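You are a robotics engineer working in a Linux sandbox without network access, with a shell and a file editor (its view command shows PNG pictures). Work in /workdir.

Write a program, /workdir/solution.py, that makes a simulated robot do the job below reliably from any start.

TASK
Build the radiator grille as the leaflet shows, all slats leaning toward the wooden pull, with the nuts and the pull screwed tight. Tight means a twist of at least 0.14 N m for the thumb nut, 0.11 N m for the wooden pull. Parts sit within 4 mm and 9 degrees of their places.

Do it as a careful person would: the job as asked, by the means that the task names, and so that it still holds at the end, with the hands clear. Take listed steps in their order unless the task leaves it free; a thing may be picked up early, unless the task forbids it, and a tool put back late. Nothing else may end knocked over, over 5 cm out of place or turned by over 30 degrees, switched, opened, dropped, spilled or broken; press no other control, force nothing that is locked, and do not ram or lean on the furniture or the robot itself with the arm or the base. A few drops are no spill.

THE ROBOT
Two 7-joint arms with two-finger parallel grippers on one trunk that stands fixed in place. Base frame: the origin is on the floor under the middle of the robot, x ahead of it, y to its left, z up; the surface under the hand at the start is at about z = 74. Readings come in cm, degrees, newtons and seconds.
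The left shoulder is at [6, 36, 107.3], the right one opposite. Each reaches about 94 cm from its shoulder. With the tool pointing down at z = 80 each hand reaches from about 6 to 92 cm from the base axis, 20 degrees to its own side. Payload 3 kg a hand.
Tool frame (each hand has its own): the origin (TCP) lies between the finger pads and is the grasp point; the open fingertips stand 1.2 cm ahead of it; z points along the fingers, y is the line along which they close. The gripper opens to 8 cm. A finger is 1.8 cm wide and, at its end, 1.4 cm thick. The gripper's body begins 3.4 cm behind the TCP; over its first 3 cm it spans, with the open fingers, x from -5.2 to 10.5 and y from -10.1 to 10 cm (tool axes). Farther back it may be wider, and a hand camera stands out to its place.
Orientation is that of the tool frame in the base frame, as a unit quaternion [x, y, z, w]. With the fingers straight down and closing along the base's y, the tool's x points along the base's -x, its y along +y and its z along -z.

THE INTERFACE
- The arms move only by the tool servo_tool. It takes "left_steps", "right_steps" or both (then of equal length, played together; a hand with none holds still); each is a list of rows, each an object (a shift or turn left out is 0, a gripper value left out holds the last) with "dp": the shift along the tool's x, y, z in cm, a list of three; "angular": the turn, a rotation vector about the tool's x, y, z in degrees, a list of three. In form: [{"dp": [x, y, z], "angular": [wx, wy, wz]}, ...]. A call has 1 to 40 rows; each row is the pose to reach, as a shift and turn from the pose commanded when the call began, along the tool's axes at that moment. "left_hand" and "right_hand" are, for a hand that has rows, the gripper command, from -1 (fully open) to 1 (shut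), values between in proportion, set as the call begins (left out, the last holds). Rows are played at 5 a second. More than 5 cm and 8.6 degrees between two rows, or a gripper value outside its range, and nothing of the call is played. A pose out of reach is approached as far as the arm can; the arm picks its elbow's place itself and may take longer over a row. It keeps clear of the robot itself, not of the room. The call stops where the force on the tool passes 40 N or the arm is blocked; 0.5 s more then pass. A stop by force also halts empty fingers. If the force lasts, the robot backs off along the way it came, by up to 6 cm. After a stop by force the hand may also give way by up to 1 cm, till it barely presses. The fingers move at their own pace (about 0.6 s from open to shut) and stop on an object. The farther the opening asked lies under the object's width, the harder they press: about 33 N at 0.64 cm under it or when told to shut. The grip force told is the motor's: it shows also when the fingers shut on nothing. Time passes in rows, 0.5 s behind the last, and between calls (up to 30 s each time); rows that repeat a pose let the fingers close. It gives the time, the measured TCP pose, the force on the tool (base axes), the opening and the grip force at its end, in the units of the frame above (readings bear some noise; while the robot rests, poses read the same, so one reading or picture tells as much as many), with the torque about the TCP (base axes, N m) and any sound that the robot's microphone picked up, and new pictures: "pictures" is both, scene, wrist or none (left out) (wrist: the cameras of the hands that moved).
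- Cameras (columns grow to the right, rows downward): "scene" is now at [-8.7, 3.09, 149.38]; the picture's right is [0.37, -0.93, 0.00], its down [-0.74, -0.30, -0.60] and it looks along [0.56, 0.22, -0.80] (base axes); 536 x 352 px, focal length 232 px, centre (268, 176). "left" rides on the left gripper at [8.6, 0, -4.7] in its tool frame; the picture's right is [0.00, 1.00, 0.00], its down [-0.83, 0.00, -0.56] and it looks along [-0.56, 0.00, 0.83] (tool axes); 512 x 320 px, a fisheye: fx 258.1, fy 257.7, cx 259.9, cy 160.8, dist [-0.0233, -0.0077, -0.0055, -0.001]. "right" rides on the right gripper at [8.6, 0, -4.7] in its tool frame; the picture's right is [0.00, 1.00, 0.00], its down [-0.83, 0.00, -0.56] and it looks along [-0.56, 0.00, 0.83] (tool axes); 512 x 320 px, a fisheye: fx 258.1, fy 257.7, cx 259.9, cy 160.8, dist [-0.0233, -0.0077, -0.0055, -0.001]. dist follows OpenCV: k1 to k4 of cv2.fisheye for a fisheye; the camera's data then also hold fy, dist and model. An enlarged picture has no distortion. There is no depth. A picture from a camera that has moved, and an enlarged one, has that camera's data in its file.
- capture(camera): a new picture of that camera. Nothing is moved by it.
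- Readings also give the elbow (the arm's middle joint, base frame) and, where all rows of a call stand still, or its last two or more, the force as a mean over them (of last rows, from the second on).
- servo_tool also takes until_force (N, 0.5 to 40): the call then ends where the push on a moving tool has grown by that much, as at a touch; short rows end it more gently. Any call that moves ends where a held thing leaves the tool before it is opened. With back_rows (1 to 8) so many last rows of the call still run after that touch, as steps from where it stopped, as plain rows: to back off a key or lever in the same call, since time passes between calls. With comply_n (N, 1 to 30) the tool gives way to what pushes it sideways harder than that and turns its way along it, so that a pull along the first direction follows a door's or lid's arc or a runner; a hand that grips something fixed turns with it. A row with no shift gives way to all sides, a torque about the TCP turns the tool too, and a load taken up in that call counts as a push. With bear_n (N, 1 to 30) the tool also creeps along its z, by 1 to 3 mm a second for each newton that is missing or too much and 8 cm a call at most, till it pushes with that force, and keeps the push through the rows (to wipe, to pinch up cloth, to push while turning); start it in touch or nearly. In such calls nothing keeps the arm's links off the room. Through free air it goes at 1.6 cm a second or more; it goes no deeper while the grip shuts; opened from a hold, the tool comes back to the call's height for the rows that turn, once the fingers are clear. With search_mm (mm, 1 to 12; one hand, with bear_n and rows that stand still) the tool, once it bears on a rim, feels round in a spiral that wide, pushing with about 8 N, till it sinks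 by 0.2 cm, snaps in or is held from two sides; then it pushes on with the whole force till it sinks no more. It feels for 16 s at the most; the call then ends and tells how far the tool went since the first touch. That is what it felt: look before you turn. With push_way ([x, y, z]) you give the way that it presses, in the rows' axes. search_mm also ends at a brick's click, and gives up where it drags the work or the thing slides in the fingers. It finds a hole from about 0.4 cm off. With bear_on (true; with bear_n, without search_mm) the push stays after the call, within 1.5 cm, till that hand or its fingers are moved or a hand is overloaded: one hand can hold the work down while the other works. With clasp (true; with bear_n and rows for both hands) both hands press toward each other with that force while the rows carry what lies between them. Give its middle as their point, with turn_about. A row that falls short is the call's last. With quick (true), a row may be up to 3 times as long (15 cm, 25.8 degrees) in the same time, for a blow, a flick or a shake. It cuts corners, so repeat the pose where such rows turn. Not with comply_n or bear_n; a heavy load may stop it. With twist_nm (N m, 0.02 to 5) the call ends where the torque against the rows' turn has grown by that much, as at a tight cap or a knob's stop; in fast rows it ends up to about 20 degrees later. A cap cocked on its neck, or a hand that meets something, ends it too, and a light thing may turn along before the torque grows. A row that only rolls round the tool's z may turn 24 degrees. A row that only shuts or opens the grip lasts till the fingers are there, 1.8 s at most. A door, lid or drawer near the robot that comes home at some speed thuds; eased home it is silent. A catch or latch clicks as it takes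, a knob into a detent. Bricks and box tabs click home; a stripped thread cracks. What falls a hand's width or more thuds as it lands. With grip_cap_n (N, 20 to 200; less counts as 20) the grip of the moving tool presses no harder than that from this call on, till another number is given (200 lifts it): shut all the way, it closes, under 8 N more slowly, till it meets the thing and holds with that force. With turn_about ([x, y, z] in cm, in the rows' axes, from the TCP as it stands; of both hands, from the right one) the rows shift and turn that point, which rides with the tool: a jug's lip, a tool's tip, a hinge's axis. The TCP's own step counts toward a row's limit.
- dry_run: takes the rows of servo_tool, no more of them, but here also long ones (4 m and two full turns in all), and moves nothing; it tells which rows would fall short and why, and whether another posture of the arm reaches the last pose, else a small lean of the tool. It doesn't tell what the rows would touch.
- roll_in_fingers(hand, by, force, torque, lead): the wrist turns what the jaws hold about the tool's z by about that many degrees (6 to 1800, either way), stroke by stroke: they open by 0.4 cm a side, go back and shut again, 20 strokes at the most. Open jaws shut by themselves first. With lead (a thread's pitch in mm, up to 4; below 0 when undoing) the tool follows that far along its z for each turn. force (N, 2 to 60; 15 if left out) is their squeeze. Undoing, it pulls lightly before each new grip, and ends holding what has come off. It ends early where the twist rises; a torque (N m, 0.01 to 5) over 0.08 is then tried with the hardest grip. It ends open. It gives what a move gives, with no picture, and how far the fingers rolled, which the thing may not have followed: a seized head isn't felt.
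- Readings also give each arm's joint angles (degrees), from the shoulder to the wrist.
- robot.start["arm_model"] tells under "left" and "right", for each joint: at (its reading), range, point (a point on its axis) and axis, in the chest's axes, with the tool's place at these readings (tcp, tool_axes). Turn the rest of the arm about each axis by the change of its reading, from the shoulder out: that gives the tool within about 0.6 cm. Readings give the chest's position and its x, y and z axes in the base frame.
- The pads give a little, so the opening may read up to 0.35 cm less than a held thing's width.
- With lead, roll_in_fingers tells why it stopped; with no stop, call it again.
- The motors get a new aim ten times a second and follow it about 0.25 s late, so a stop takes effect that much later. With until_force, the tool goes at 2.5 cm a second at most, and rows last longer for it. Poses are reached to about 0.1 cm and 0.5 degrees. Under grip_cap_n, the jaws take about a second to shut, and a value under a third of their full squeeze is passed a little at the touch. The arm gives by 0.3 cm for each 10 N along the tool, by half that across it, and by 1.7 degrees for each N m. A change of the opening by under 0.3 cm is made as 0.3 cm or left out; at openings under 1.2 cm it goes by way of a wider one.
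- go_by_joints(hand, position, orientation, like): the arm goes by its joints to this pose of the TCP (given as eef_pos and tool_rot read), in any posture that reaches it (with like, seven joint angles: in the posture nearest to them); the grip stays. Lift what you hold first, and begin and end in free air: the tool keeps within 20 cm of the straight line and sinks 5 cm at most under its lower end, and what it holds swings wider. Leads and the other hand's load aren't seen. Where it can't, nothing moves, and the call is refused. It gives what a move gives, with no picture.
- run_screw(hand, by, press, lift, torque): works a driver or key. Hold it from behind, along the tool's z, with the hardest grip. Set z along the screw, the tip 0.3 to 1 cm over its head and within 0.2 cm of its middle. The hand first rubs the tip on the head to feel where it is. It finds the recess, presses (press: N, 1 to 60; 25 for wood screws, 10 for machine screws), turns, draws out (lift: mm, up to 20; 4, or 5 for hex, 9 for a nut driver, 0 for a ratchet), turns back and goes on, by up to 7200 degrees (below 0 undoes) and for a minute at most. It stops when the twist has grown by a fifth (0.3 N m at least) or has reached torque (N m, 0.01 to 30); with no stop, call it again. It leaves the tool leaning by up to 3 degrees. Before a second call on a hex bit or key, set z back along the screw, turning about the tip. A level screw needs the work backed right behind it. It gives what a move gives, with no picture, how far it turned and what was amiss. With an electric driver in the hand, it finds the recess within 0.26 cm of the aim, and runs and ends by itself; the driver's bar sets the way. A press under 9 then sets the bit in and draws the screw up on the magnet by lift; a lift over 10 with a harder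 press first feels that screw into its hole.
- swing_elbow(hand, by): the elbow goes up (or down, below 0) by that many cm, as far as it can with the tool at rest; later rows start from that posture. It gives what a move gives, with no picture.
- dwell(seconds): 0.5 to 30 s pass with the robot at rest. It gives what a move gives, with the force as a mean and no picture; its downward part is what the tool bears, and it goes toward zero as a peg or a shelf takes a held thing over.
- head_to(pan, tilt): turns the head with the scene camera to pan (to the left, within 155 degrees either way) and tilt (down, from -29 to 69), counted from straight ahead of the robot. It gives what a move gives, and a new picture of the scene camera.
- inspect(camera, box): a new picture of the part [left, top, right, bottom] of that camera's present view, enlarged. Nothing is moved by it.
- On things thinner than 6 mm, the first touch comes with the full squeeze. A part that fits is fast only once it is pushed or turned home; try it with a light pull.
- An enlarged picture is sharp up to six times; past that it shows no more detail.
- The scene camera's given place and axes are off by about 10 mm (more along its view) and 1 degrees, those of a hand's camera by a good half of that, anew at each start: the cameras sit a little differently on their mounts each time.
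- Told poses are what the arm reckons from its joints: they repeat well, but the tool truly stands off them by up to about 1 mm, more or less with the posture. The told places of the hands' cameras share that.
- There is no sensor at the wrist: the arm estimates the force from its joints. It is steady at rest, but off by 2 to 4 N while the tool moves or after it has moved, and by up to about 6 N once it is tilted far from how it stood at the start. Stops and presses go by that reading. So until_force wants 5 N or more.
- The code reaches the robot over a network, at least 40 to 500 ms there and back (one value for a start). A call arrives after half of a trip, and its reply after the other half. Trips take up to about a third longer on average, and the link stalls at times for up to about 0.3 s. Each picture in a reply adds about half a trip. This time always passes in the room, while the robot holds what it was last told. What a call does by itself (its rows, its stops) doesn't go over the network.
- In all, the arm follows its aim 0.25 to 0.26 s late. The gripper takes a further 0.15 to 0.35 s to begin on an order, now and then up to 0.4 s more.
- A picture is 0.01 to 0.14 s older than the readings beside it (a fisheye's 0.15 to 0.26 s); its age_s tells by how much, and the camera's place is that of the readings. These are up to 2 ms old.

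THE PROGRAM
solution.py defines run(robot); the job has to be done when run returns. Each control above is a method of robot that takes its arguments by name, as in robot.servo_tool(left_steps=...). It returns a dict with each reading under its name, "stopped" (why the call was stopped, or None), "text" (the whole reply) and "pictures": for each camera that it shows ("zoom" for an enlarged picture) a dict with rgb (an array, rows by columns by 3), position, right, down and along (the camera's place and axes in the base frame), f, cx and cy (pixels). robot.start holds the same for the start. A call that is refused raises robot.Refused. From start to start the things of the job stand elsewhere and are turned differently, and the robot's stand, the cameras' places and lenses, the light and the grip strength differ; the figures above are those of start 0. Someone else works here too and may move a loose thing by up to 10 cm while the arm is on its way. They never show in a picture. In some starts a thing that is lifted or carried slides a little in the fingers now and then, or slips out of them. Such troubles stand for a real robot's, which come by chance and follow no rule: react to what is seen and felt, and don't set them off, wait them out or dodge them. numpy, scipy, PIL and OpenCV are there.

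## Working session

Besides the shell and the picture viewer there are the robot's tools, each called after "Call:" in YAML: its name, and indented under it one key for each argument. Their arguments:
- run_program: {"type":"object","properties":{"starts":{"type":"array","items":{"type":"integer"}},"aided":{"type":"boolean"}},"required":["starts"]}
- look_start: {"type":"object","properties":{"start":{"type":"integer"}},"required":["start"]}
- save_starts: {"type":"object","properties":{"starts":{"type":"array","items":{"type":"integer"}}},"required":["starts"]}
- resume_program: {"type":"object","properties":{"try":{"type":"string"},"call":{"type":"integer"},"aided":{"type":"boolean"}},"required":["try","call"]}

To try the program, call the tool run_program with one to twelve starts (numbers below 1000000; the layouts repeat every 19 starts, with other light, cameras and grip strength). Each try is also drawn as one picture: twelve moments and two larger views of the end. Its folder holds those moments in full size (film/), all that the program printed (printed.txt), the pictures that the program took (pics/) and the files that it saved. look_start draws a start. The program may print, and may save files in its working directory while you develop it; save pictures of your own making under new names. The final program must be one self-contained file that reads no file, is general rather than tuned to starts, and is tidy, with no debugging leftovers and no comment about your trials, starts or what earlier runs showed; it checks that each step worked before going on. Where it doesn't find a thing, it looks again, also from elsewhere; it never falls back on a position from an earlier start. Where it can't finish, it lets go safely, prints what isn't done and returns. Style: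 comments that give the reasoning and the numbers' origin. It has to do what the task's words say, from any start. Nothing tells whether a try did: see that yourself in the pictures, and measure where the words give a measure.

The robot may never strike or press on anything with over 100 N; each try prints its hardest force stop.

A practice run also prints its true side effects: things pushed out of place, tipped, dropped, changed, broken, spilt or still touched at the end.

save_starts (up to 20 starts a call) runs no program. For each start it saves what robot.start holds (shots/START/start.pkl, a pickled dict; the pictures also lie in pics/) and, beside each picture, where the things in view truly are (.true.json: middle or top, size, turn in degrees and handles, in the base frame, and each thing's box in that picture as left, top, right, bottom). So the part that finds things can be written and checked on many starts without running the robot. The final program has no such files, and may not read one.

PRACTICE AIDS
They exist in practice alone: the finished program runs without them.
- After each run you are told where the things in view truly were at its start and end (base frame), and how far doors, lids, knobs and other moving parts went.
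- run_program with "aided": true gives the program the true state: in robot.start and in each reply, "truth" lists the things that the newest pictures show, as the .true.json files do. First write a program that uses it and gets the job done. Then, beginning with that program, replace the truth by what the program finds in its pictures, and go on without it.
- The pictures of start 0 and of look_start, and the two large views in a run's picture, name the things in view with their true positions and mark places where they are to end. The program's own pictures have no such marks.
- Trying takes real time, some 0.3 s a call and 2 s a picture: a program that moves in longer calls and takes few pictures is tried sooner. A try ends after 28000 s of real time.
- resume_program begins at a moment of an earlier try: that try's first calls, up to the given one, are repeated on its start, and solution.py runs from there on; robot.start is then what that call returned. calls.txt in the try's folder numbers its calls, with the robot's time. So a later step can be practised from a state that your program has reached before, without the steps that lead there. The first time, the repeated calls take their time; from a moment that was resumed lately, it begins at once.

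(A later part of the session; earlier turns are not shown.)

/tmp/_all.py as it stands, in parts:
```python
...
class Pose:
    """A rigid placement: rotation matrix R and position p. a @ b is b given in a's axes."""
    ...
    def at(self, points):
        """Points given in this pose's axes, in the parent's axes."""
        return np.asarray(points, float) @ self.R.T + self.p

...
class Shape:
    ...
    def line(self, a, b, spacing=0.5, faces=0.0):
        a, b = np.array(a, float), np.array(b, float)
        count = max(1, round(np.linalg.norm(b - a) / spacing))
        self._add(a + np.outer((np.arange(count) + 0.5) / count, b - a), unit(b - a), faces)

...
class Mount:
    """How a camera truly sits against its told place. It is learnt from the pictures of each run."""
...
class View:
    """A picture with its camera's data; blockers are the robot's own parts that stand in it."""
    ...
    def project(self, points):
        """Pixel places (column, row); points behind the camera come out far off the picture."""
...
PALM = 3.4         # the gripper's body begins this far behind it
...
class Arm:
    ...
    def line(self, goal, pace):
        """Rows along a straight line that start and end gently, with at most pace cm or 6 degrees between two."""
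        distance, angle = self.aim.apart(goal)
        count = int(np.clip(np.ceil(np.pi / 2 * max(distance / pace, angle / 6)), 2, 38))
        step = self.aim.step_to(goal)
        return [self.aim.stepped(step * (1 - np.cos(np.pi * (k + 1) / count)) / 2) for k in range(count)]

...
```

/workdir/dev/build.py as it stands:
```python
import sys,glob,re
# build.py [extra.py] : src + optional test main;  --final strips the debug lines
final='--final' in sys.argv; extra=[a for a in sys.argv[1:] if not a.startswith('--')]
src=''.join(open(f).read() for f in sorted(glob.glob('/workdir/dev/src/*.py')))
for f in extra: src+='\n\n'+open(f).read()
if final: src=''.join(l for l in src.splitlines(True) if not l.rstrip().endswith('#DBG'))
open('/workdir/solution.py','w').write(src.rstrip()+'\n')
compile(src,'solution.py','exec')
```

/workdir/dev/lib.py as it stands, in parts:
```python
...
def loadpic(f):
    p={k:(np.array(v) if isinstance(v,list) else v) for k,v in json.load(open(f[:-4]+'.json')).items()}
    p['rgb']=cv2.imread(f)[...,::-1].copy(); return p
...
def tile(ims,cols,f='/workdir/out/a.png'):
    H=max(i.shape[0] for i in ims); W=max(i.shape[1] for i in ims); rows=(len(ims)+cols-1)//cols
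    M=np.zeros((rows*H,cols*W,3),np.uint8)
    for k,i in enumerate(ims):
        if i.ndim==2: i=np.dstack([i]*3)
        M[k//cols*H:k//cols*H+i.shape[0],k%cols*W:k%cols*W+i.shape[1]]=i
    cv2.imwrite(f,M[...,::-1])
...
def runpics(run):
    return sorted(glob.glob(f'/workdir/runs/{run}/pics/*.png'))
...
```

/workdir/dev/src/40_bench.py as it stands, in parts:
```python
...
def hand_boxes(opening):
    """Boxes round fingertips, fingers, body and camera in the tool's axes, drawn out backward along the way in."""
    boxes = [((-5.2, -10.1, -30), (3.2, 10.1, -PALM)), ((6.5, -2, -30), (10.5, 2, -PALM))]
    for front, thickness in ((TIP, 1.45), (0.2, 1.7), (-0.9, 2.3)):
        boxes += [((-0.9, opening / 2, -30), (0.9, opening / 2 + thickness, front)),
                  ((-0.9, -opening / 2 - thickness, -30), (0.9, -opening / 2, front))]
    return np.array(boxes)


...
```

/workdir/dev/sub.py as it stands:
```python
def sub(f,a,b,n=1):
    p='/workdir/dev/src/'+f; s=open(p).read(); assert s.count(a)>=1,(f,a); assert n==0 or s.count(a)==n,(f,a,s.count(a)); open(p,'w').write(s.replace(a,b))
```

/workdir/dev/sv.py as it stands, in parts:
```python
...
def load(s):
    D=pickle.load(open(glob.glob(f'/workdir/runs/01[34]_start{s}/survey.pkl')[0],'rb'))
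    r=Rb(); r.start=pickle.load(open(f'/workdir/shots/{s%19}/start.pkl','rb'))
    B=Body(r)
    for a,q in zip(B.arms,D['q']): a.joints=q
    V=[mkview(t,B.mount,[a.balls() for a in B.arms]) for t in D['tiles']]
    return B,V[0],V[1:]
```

```bash
cd /workdir/dev/src; cat 60_fitter.py; cat ../t7.py
```

```text
# ----------------------------------------------------------------------------------------------
# Building the grille
# ----------------------------------------------------------------------------------------------

TORQUES = {"nut": 0.2, "pull": 0.17}  # N m: what the task asks for, and 0.06 for the error of the reading
ONTO_THREAD = 0.42                    # a nut or the pull slips this far onto its stud before the thread takes
STROKE = 270                          # degrees; leaves the last joint about 30 short of its ends
TRIES = 6                             # mishaps in a row before giving up


class Fitter(Handler):
    def __init__(self, robot):
        super().__init__(robot)
        self.slack = []  # (thing, seat, arm) for what sits on its stud but isn't tight yet

    def free_seats(self, name):
        frame = self.bench.frame
        taken = [frame.pose.local(thing.pose.p)[:2] for thing in self.bench.fitted if thing.name == name]
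        return [seat for seat in SEATS[name] if all(np.linalg.norm(seat.p[:2] - spot) > 1 for spot in taken)]

    def next_step(self):
        if self.slack:
            return self.tighten
        for name in SEATS:
            seats = self.free_seats(name)
            if seats:
                return partial(self.fit_part, name, seats[:1] if name == "slat" else seats)
        return None

    def build(self):
        self.find_the_work()
        mishaps = 0
        while self.next_step():
            try:
                if mishaps:
                    self.recover()
                self.next_step()()
                mishaps = 0
                if sum(t.name in ("slat",) for t in self.bench.fitted) in (0, 11): dump(self, "s%d.pkl" % self.body.calls)  #DBG
            except Trouble as trouble:
                mishaps += 1
                log("TROUBLE", self.body.clock, trouble); dump(self, "t%d.pkl" % self.body.calls); [arm.look() for arm in self.body.arms if arm.aim.p[2] < 110]  #DBG
                if mishaps == TRIES:
                    raise
                print(f"Looking again, as {trouble}.")

    def find_the_work(self):
        for pan, tilt in (14, 50), (0, 45), (30, 50):
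            try:
                return self.bench.get_bearings(pan, tilt)
            except Trouble as trouble:
                print(f"Looking from elsewhere, as {trouble}.")
        raise Trouble("the work can't be made out")

    def free_hands(self):
        """Opens an empty hand and draws it back; sets down what a hand still holds."""
        for arm in sorted(self.body.arms, key=lambda arm: arm.load is not None):
            if arm.load is not None and arm.opening > 0.25:
                self.set_down(arm)
            elif arm.aim.apart(arm.home)[0] > 1:
                if arm.load in self.bench.loose:  # it has slipped out, and has to be found anew
                    self.bench.loose.remove(arm.load)
                arm.load = None
                arm.set_opening(min(arm.opening + 0.8, 8))
                arm.slide(arm.aim.moved(z=-3))
            arm.park()

    def recover(self):
        self.free_hands()
        self.bench.survey()

    def fit_part(self, name, seats):
        arm, seat = self.fetch(name, seats)
        thing, frame = arm.load, self.bench.frame
        arm.travel(above(frame.pose @ seat @ arm.grip.pose), frame.pose @ seat @ arm.grip.pose)
        self.look_at_load(arm, grille=True)
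        if name == "slat":
            self.into_slots(arm, seat)
            height = 0.0
        else:
            height = self.onto_studs(arm, seat)
        self.let_go(arm)
        self.confirm(arm, thing, seat.shifted(height * Z))
        self.bench.loose.remove(thing)
        self.bench.fitted.append(thing)
        if name in TORQUES:
            self.slack.append((thing, seat, arm))

    def into_slots(self, arm, seat):
        """Slides a slat in along its lean, as far as the fingers have room; the last bit it slides by itself."""
        bench, slat = self.bench, arm.load
        for attempt in range(3):
            goal = bench.frame.pose @ seat @ arm.hold.inverse()
            early = next((back for back in np.arange(0.1, 1.0, 0.1)
                          if bench.clearance(goal.moved(z=-back), arm.grip.opening, [slat]) > 0.3), 1.0)
            arm.slide(goal.moved(z=-3.4))
            short = arm.feel(goal.moved(z=-early), TOUCH, 0.3)
            log("  early", early, "short", short)  #DBG
            if short < 0.25:
                return
            arm.slide(goal.moved(z=-6))
            self.look_at_load(arm, grille=True)
        raise Trouble(f"the slat stays {short:.1f} cm short of its place")

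    def onto_studs(self, arm, seat):
        """Lowers a part over its stud or studs. Returns how far above its seat it is meant to be then."""
        name = arm.load.name
        goal = self.bench.frame.pose @ seat @ arm.hold.inverse()
        tip = (PULL_STUD_TOP if name == "pull" else STUD_TOP) - seat.p[2]
        height, pace = (tip - ONTO_THREAD, 0.15) if name in TORQUES else (0.0, 0.3)
        arm.slide(goal.shifted((tip + 0.6) * Z))
        # A hole can catch on a stud's tip, or where its thread ends.
        for attempt in range(6):
            short = arm.feel(goal.shifted((height + 0.05) * Z), TOUCH, pace)
            log("  short", short, arm.pose.p[2] - goal.p[2], arm.force)  #DBG
            if short < 0.15:
                return height
            self.wiggle(arm, 0.2 + 0.04 * attempt)
        raise Trouble(f"the {name} stays {short:.1f} cm above its place")

    @staticmethod
    def wiggle(arm, reach):
        """Feels round in a small spiral with a light push: the arm gives 0.15 cm for 5 N."""
        start = arm.aim.moved(z=0.15)
        angles = np.arange(1, 21) * np.pi / 4
        radii = np.linspace(0.08, reach, len(angles))
        arm.servo([*(start.moved(r * np.cos(a), r * np.sin(a)).turned(Z, 2 * reach * np.sin(0.6 * a))
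                     for r, a in zip(radii, angles)), start])

    def confirm(self, arm, thing, seat):
        """Looks whether a part that has been let go is in its seat, well within the 4 mm and 9 degrees allowed."""
        bench = self.bench
        arm.slide(above(arm.aim).moved(x=2))
        thing.pose = bench.frame.pose @ seat
        view = arm.look(corners_of([thing], 5) if thing.name in TORQUES else None)
        fit([view], [Group([*bench.grille(thing).things, thing], ON_TABLE)], bench.things, reaches=ROUGH)
        share, = fit([view], [Group([thing], FREE / 10)], bench.others(thing))
        distance, angle = (bench.frame.pose @ seat).apart(thing.pose)
        log("  confirm", share, bench.frame.pose.local(thing.pose.p) - seat.p, angle)  #DBG
        if share < MATCH or distance > 0.3 or angle > 6:
            raise Trouble(f"the {thing.name} doesn't sit in its place")

    def free_sweep(self, arm, goal, opening):
        """The widest range of turns from the goal that neither the last joint's ends nor the room stand in."""
        turns = arm.chain.limits[6].mean() - arm.joints[6] + np.arange(-STROKE / 2, STROKE / 2 + 1, 10)
        low_things = self.bench.others(*self.body.room.leaflets)
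        free = [self.bench.clearance(goal.turned(Z, angle), opening, low_things) > 0.5 for angle in turns]
        runs = [list(run) for is_free, run in groupby(range(len(turns)), free.__getitem__) if is_free]
        widest = max(runs, key=len, default=[])
        if len(widest) < 4:
            raise Trouble("there is no room to turn the hand")
        return turns[widest[0]], turns[widest[-1]]

    def tighten(self):
        """Spins a nut or the pull down in long strokes, and has the robot feel its way through the last turn."""
        (thing, seat, arm), = self.slack
        frame, (grip,) = self.bench.frame, GRIPS[thing.name]
        # The pads are long enough for the whole way down, so every stroke starts at the same height.
        goal = (self.easiest(arm, thing, frame.pose @ seat, grip)[1] @ grip.pose).shifted(0.1 * Z)
        arm.travel(above(goal), goal)
        first, last = self.free_sweep(arm, goal, grip.opening)
        goal, stroke = goal.turned(Z, first), last - first
        arm.roll(first)
        arm.set_opening(grip.opening)
        arm.slide(goal.moved(z=-3))
        if arm.feel(goal, TOUCH) > 0.3:
            raise Trouble(f"the fingers met something on the way down to the {thing.name}")
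        pitch = THREAD_MM / 10
        turns = (frame.pose.local(thing.pose.p)[2] - seat.p[2]) / pitch
        log("  turns", turns, "stroke", stroke, self.body.clock)  #DBG
        for _ in range(int((turns - 1) * 360 / stroke)):
            arm.set_opening(0)
            if not self.holds(arm, grip):
                raise Trouble(f"the fingers shut to {arm.opening} cm, which isn't the {thing.name}'s width")
            stopped = arm.roll(stroke, pitch * stroke / 360, twist_nm=0.25)
            arm.set_opening(grip.opening)
            arm.roll_back(goal)
            if stopped:
                break
        for _ in range(int(8 * 360 / min(stroke, 150))):
            reply = self.body.call("roll_in_fingers", hand=arm.side, by=float(min(stroke, 150)), force=15,
                                   torque=TORQUES[thing.name], lead=THREAD_MM)
            arm.aim = arm.pose
            self.body.trace("   rolled", arm.pose.p, arm.joints, reply["stopped"])  #DBG
            if "rose to the torque" in reply["text"]:
                break
            arm.roll_back(goal)
            arm.slide(goal)
        else:
            raise Trouble(f"the {thing.name} doesn't get tight")
        arm.grip = grip
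        self.let_go(arm)
        self.confirm(arm, thing, seat)
        self.slack.clear()

    def undone(self):
        counts = {name: len(self.free_seats(name)) for name in SEATS}
        return [*(f"tightening the {thing.name}" for thing, *_ in self.slack),
                *(f"fitting {count} x {name}" for name, count in counts.items() if count)]


def run(robot):
    fitter = Fitter(robot)
    try:
        fitter.build()
    except Trouble as trouble:
        print(f"Giving up, as {trouble}. Not done: {', '.join(fitter.undone())}.")
    else:
        print("The grille is built; the nuts and the pull are tight.")
    with suppress(Trouble):
        fitter.free_hands()
    print("clock", fitter.body.clock, "calls", fitter.body.calls)  #DBG
def run(robot):
    B=Body(robot); L,R=B.arms
    for a in R,L: a.park()
    B.aim_head(10,40)
    L.set_opening(3)
    out=[]
    for yaw,tilt in ((15,0),(15,-35),(105,0),(195,0),(195,35),(-75,0)):
        try:
            L.travel((flat(55,18,108,yaw)@Pose(R=DOWN)).turned(Y,tilt))
            B.look(L.pose.at(list(product((-11,11),(-11,11),(-16,2)))))
            out.append((L.pose.p,L.pose.R))
        except Trouble as e: print(yaw,tilt,e)
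    pickle.dump(out,open('poses.pkl','wb'))
```

```bash
cd /workdir/dev; ./r <<'E'
import pickle
ps=pickle.load(open('/workdir/runs/024_start3/poses.pkl','rb'))
fs=[f for f in runpics('024_start3') if 'zoom' in f]
print(len(ps),fs)
ims=[]
for f,(p,R) in zip(fs,ps):
    P=loadpic(f); print(P['rgb'].shape,P['f'])
    im=(255*np.clip(P['rgb']/255.,0,1)**0.6).astype(np.uint8)
    ims.append(cv2.resize(im,None,fx=1.2,fy=1.2))
tile(ims,3)
E
grep -h "scene share" /workdir/runs/*_start3/log.txt | tail -3; ls /workdir/out | head -80
```

```text
6 ['/workdir/runs/024_start3/pics/007_zoom.png', '/workdir/runs/024_start3/pics/011_zoom.png', '/workdir/runs/024_start3/pics/015_zoom.png', '/workdir/runs/024_start3/pics/019_zoom.png', '/workdir/runs/024_start3/pics/022_zoom.png', '/workdir/runs/024_start3/pics/026_zoom.png']
(352, 536, 3) 873.4
(352, 536, 3) 823.9
(352, 536, 3) 873.4
(352, 536, 3) 873.4
(352, 536, 3) 823.9
(352, 536, 3) 873.4
a.png
b.png
bench19.pkl
bench20.pkl
bench21.pkl
bench22.pkl
bench23.pkl
bench24.pkl
bench25.pkl
bench26.pkl
bench27.pkl
bench28.pkl
bench29.pkl
bench30.pkl
bench31.pkl
bench32.pkl
bench33.pkl
bench34.pkl
bench35.pkl
bench36.pkl
bench37.pkl
mont.png
mount3_left_raw.pkl
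mount3_left_zoom.pkl
mount3_right_raw.pkl
mount3_right_zoom.pkl
sm19.pkl
sm20.pkl
sm21.pkl
sm22.pkl
sm23.pkl
sm24.pkl
sm25.pkl
sm26.pkl
sm27.pkl
sm28.pkl
sm29.pkl
sm30.pkl
sm31.pkl
sm32.pkl
sm33.pkl
sm34.pkl
sm35.pkl
sm36.pkl
sm37.pklgrep: /workdir/runs/*_start3/log.txt: No such file or directory
```

View /workdir/out/a.png

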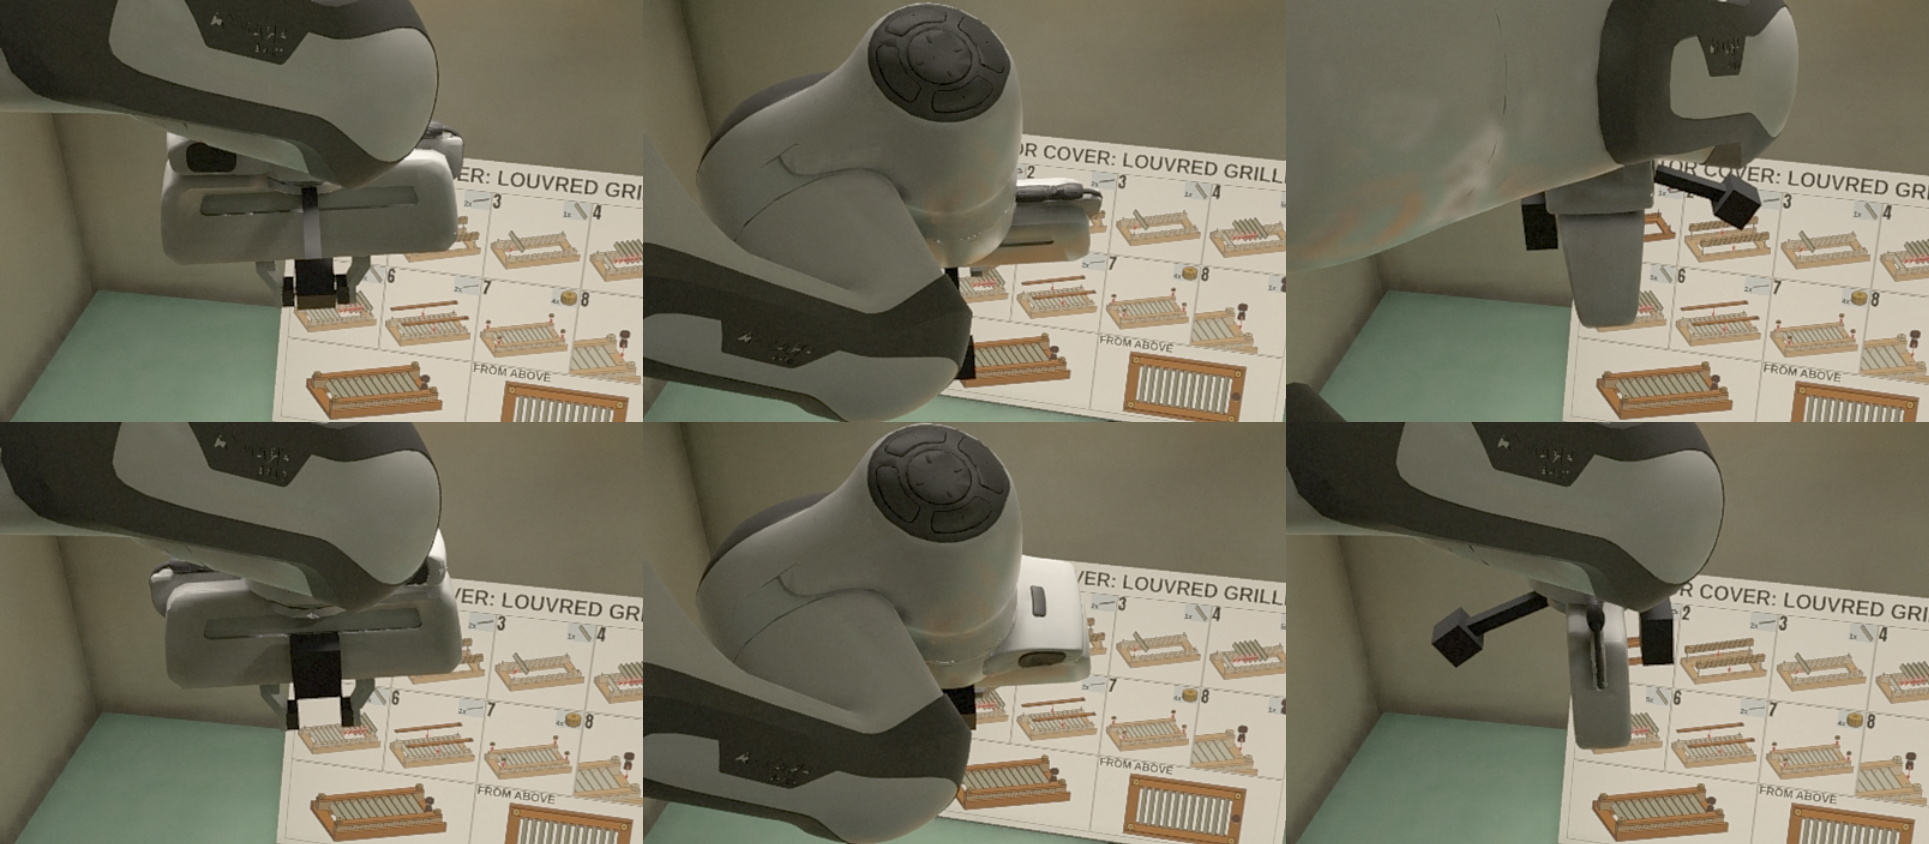

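```bash
cd /workdir/dev; ./r <<'E'
import pickle
ps=pickle.load(open('/workdir/runs/024_start3/poses.pkl','rb'))
fs=[f for f in runpics('024_start3') if 'zoom' in f]
def boxlines(lo,hi):
    C=np.array(list(product(*zip(lo,hi))))
    return [(a,b) for i,a in enumerate(C) for b in C[i+1:] if (a!=b).sum()==1]
boxes=[((-2.1,-10.1,-6.4),(2.1,10.1,-3.6)),((-3.2,-10.4,-12.9),(3.2,10.1,-6.4)),((-5.2,-1.7,-9),(-2.5,1.7,-5)),((6.8,-1.3,-7.4),(10.5,1.3,-3.6)),((-0.9,1.5,-1),(0.9,3,1.2)),((-0.9,-3,-1),(0.9,-1.5,1.2))]
ims=[]
for k in (0,2,3,5):
    f=fs[k]; p,R=ps[k]
    V=View(loadpic(f),Mount(1,1)); T=Pose(p,R)
    im=(255*np.clip(V.rgb/255.,0,1)**0.6).astype(np.uint8); sc=2.6
    im=cv2.resize(im,None,fx=sc,fy=sc,interpolation=cv2.INTER_CUBIC)
    for (lo,hi),c in zip(boxes,[(255,0,0),(0,255,0),(0,255,255),(255,255,0),(255,0,255),(255,0,255)]):
        for a,b in boxlines(lo,hi):
            u=(V.project(T.at([a,b]))+0.5)*sc
            cv2.line(im,tuple(map(int,u[0])),tuple(map(int,u[1])),c,1)
    ims.append(im[150:800,200:1100])
tile(ims,2)
E
```

```text
(no output)
```

View /workdir/out/a.png

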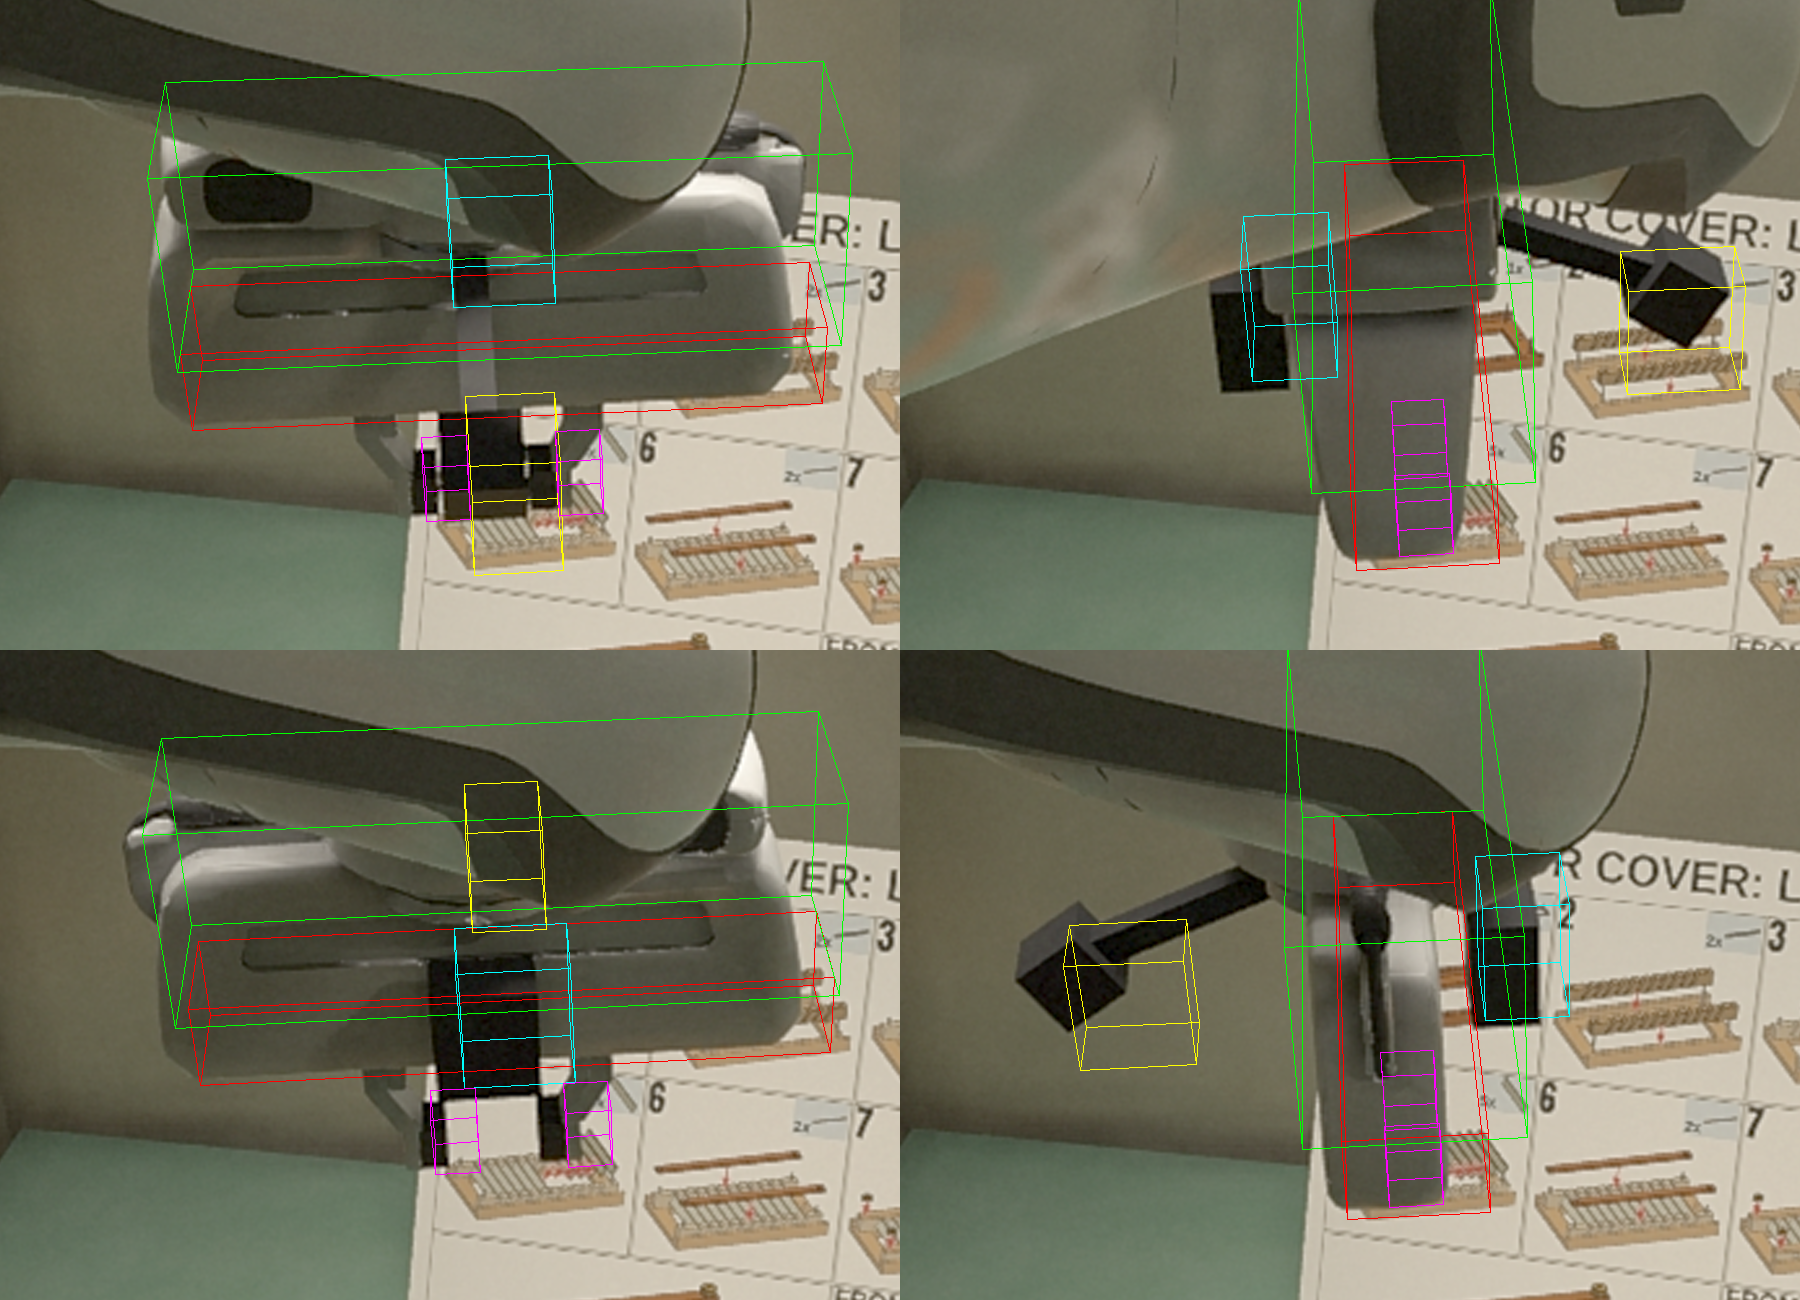

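```bash
cd /workdir/dev; python3 - <<'E'
from sub import sub
sub('src/40_bench.py','''    """Boxes round fingertips, fingers, body and camera in the tool's axes, drawn out backward along the way in."""
    boxes = [((-5.2, -10.1, -30), (3.2, 10.1, -PALM)), ((6.5, -2, -30), (10.5, 2, -PALM))]
''','''    """Boxes round the hand in the tool's axes, drawn out backward along the way in; measured in pictures of it."""
    boxes = [((-2.3, -10.1, -30), (2.3, 10.1, -PALM)), ((-3.3, -10.5, -30), (3.3, 10.5, -8)),  # the body
             ((-5.2, -1.9, -30), (0, 1.9, -4.8)), ((6.7, -1.6, -30), (10.5, 1.6, -4))]         # a block, the camera
''')
E
python3 build.py; (nohup python3 feas.py 19 20 34 35 27 > /tmp/feas1.txt 2>&1 &)
```

```text
Traceback (most recent call last):
  File "<stdin>", line 2, in <module>
  File "/workdir/dev/sub.py", line 2, in sub
    p='/workdir/dev/src/'+f; s=open(p).read(); assert s.count(a)>=1,(f,a); assert n==0 or s.count(a)==n,(f,a,s.count(a)); open(p,'w').write(s.replace(a,b))
                               ~~~~^^^
FileNotFoundError: [Errno 2] No such file or directory: '/workdir/dev/src/src/40_bench.py'
```

Call:
run_program:
  starts: [2,3,9,10]

```text
start 2: the program ran to its end; ended at 1131 s after 601 calls; force stops 1, the hardest at 47 N; side effects: none; picture: runs/025_start2/film.png
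truly, at the start (base frame, cm): grille frame middle [53.1, 21.8, 77.1], turned -92.0 degrees; slotted rail middle [32.7, 28.0, 75.5], turned -98.0 degrees; cover strip middle [49.5, -2.8, 75.6], turned 0.0 degrees; slotted rail middle [39.0, 20.0, 75.5], turned -90.0 degrees; cover strip middle [49.5, -8.2, 75.6], turned 0.0 degrees; louvre slat middle [34.1, 57.3, 75.8], turned -7.0 degrees; louvre slat middle [37.0, 57.0, 75.8], turned -7.0 degrees; louvre slat middle [40.0, 56.6, 75.8], turned -7.0 degrees; louvre slat middle [43.0, 56.3, 75.8], turned -7.0 degrees; louvre slat middle [46.0, 56.0, 75.8], turned -7.0 degrees; louvre slat middle [49.0, 55.6, 75.8], turned -7.0 degrees; louvre slat middle [51.9, 55.3, 75.8], turned -7.0 degrees; louvre slat middle [54.9, 54.9, 75.8], turned -7.0 degrees; louvre slat middle [57.9, 54.6, 75.8], turned -7.0 degrees; louvre slat middle [60.9, 54.2, 75.8], turned -7.0 degrees; louvre slat middle [63.9, 53.9, 75.8], turned -7.0 degrees
truly, at the end (base frame, cm): grille frame middle [48.3, 40.8, 77.1], turned -94.0 degrees; slotted rail middle [55.7, 40.1, 76.9], turned -94.0 degrees; cover strip middle [41.0, 41.3, 78.8], turned 85.0 degrees; slotted rail middle [41.0, 41.3, 76.9], turned -94.0 degrees; cover strip middle [55.7, 40.2, 78.8], turned 86.0 degrees; louvre slat middle [47.7, 32.9, 77.1], turned -94.0 degrees; louvre slat middle [47.9, 35.5, 77.1], turned 86.0 degrees; louvre slat middle [48.3, 40.7, 77.1], turned 86.0 degrees; louvre slat middle [48.1, 38.1, 77.1], turned -94.0 degrees; louvre slat middle [48.6, 43.3, 77.1], turned -94.0 degrees; louvre slat middle [48.8, 45.9, 77.1], turned 86.0 degrees; louvre slat middle [49.0, 48.5, 77.1], turned 86.0 degrees; louvre slat middle [49.1, 51.1, 77.1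], turned -94.0 degrees; louvre slat middle [47.4, 30.4, 77.1], turned -94.0 degrees; louvre slat middle [47.4, 27.8, 77.1], turned 86.0 degrees; louvre slat middle [49.4, 53.7, 77.1], turned -94.0 degrees
Looking again, as the slat has shifted in the fingers.
Looking again, as stopped in row 6 (left hand): the force on the tool passed its limit at 47 N (the readings are from after the stop); the commanded pose is now the measured one.
Looking again, as the frame isn't to be seen.
Looking again, as the frame isn't to be seen.
Looking again, as the frame isn't to be seen.
Looking again, as the frame isn't to be seen.
Giving up, as the frame isn't to be seen. Not done: tightening the nut, fitting 1 x nut, fitting 1 x pull.
clock 1122.7 calls 601

start 3: the program ran to its end; ended at 1703 s after 774 calls; force stops 0; side effects: none; picture: runs/025_start3/film.png
truly, at the start (base frame, cm): grille frame middle [55.3, 12.2, 77.1], turned -91.0 degrees; slotted rail middle [34.4, 10.4, 75.5], turned -91.0 degrees; cover strip middle [50.5, -12.1, 75.6], turned -2.0 degrees; slotted rail middle [42.2, 15.4, 75.5], turned -90.0 degrees; cover strip middle [50.3, -17.5, 75.6], turned -2.0 degrees; louvre slat middle [34.6, 42.7, 75.8], turned 8.0 degrees; louvre slat middle [37.5, 43.2, 75.8], turned 8.0 degrees; louvre slat middle [40.5, 43.6, 75.8], turned 8.0 degrees; louvre slat middle [43.5, 44.0, 75.8], turned 8.0 degrees; louvre slat middle [46.4, 44.4, 75.8], turned 8.0 degrees; louvre slat middle [49.4, 44.9, 75.8], turned 8.0 degrees; louvre slat middle [52.4, 45.3, 75.8], turned 8.0 degrees; louvre slat middle [55.4, 45.7, 75.8], turned 8.0 degrees; louvre slat middle [58.3, 46.2, 75.8], turned 8.0 degrees; louvre slat middle [61.3, 46.6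, 75.8], turned 8.0 degrees; louvre slat middle [64.3, 47.0, 75.8], turned 8.0 degrees
truly, at the end (base frame, cm): grille frame middle [55.2, 12.5, 77.1], turned -91.0 degrees; slotted rail middle [47.8, 12.7, 76.9], turned -91.0 degrees; cover strip middle [47.7, 12.7, 78.8], turned -91.0 degrees; slotted rail middle [62.6, 12.4, 76.9], turned -91.0 degrees; cover strip middle [62.5, 12.4, 78.8], turned 89.0 degrees; louvre slat middle [54.8, -0.4, 77.1], turned 89.0 degrees; louvre slat middle [54.8, 2.2, 77.1], turned -91.0 degrees; louvre slat middle [55.0, 4.8, 77.1], turned -91.0 degrees; louvre slat middle [55.0, 7.4, 77.1], turned 89.0 degrees; louvre slat middle [55.1, 10.0, 77.1], turned 89.0 degrees; louvre slat middle [55.2, 17.8, 77.1], turned 89.0 degrees; louvre slat middle [55.4, 23.0, 77.1], turned -91.0 degrees; louvre slat middle [55.3, 12.6, 77.1], turned -91.0 degrees; louvre slat middle [55.2, 15.2, 77.1], turned 89.0 degrees; louvre slat middle [55.4, 20.4, 77.1], turned -91.0 degrees; louvre slat middle [55.4, 25.6, 77.1], turned 89.0 degrees
Looking again, as the pull has shifted in the fingers.
The grille is built; the nuts and the pull are tight.
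clock 1703.2 calls 774

start 9: the program ran to its end; ended at 1029 s after 550 calls; force stops 0; side effects: pressed on wallx+ with the arm or base; picture: runs/025_start9/film.png
truly, at the start (base frame, cm): grille frame middle [53.2, 22.6, 77.1], turned -89.0 degrees; slotted rail middle [30.6, 21.1, 75.5], turned -89.0 degrees; cover strip middle [47.5, -2.3, 75.6], turned -10.0 degrees; slotted rail middle [35.9, 25.0, 75.5], turned -93.0 degrees; cover strip middle [46.6, -7.7, 75.6], turned -10.0 degrees; louvre slat middle [38.7, 53.8, 75.8], turned 3.0 degrees; louvre slat middle [41.7, 54.0, 75.8], turned 3.0 degrees; louvre slat middle [44.7, 54.1, 75.8], turned 3.0 degrees; louvre slat middle [47.7, 54.3, 75.8], turned 3.0 degrees; louvre slat middle [50.7, 54.5, 75.8], turned 3.0 degrees; louvre slat middle [53.7, 54.6, 75.8], turned 3.0 degrees; louvre slat middle [56.7, 54.8, 75.8], turned 3.0 degrees; louvre slat middle [59.7, 54.9, 75.8], turned 3.0 degrees; louvre slat middle [62.7, 55.1, 75.8], turned 3.0 degrees; louvre slat middle [65.7, 55.3, 75.8], turned 3.0 degrees; louvre slat middle [68.7, 55.4, 75.8], turned 3.0 degrees
truly, at the end (base frame, cm): grille frame middle [52.9, 22.4, 77.1], turned -89.0 degrees; slotted rail middle [45.6, 22.2, 76.9], turned -89.0 degrees; cover strip middle [45.5, 22.2, 78.8], turned 91.0 degrees; slotted rail middle [60.3, 22.5, 76.9], turned -89.0 degrees; cover strip middle [60.3, 22.6, 78.8], turned -89.0 degrees; louvre slat middle [53.3, 9.4, 77.1], turned -89.0 degrees; louvre slat middle [53.1, 14.6, 77.1], turned 91.0 degrees; louvre slat middle [53.2, 12.0, 77.1], turned -89.0 degrees; louvre slat middle [52.7, 32.7, 77.1], turned 91.0 degrees; louvre slat middle [52.9,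 27.6, 77.1], turned 91.0 degrees; louvre slat middle [52.8, 30.1, 77.1], turned 91.0 degrees; louvre slat middle [52.7, 35.3, 77.1], turned 91.0 degrees; louvre slat middle [53.1, 17.2, 77.1], turned 91.0 degrees; louvre slat middle [53.0, 19.8, 77.1], turned 91.0 degrees; louvre slat middle [52.9, 22.4, 77.1], turned 91.0 degrees; louvre slat middle [52.9, 25.0, 77.1], turned 91.0 degrees
Looking again, as stopped in row 2 (left hand): the arm was blocked (forearm on something outside); the commanded pose is now the measured one.
Looking again, as stopped in row 2 (left hand): the arm was blocked (forearm on something outside); the commanded pose is now the measured one.
Looking again, as stopped in row 2 (left hand): the arm was blocked (forearm on something outside); the commanded pose is now the measured one.
Looking again, as stopped in row 2 (left hand): the arm was blocked (forearm on something outside); the commanded pose is now the measured one.
Looking again, as stopped in row 2 (left hand): the arm was blocked (forearm on something outside); the commanded pose is now the measured one.
Giving up, as stopped in row 2 (left hand): the arm was blocked (forearm on something outside); the commanded pose is now the measured one. Not done: tightening the nut, fitting 1 x nut, fitting 1 x pull.
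clock 1029.2 calls 550

start 10: the program ran to its end; ended at 269 s after 165 calls; force stops 0; side effects: none; picture: runs/025_start10/film.png
truly, at the start (base frame, cm): grille frame middle [56.5, 10.6, 77.1], turned -81.0 degrees; slotted rail middle [33.2, 22.5, 75.5], turned -95.0 degrees; cover strip middle [49.5, -12.8, 75.6], turned 0.0 degrees; slotted rail middle [39.5, 9.9, 75.5], turned -88.0 degrees; cover strip middle [49.5, -18.2, 75.6], turned 0.0 degrees; louvre slat middle [43.5, 42.5, 75.8], turned 5.0 degrees; louvre slat middle [46.5, 42.8, 75.8], turned 5.0 degrees; louvre slat middle [49.4, 43.0, 75.8], turned 5.0 degrees; louvre slat middle [52.4, 43.3, 75.8], turned 5.0 degrees; louvre slat middle [55.4, 43.6, 75.8], turned 5.0 degrees; louvre slat middle [58.4, 43.8, 75.8], turned 5.0 degrees; louvre slat middle [61.4, 44.1, 75.8], turned 5.0 degrees; louvre slat middle [64.4, 44.4, 75.8], turned 5.0 degrees; louvre slat middle [67.4, 44.7, 75.8], turned 5.0 degrees; louvre slat middle [70.4, 44.9, 75.8], turned 5.0 degrees; louvre slat middle [73.4, 45.2, 75.8], turned 5.0 degrees
truly, at the end (base frame, cm): grille frame middle [47.1, 8.0, 77.1], turned -100.0 degrees; slotted rail middle [39.0, 9.3, 78.4], turned -97.0 degrees; cover strip middle [49.5, -13.2, 75.6], turned -2.0 degrees; slotted rail middle [54.4, 6.6, 76.9], turned -100.0 degrees; cover strip middle [49.5, -18.2, 75.6], turned 0.0 degrees; louvre slat middle [43.5, 42.5, 75.8], turned 5.0 degrees; louvre slat middle [46.5, 42.8, 75.8], turned 5.0 degrees; louvre slat middle [49.4, 43.0, 75.8], turned 5.0 degrees; louvre slat middle [52.4, 43.3, 75.8], turned 5.0 degrees; louvre slat middle [55.4, 43.6, 75.8], turned 5.0 degrees; louvre slat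 middle [58.4, 43.8, 75.8], turned 5.0 degrees; louvre slat middle [61.4, 44.1, 75.8], turned 5.0 degrees; louvre slat middle [64.4, 44.4, 75.8], turned 5.0 degrees; louvre slat middle [67.4, 44.7, 75.8], turned 5.0 degrees; louvre slat middle [70.4, 44.9, 75.8], turned 5.0 degrees; louvre slat middle [73.4, 45.2, 75.8], turned 5.0 degrees
Looking again, as the rail stays 0.3 cm above its place.
Looking again, as the rail stays 3.5 cm above its place.
Looking again, as the frame isn't to be seen.
Looking again, as the frame isn't to be seen.
Looking again, as the frame isn't to be seen.
Looking again, as the frame isn't to be seen.
Giving up, as the frame isn't to be seen. Not done: fitting 1 x rail, fitting 11 x slat, fitting 2 x strip, fitting 4 x nut, fitting 1 x pull.
clock 264.3 calls 165
```

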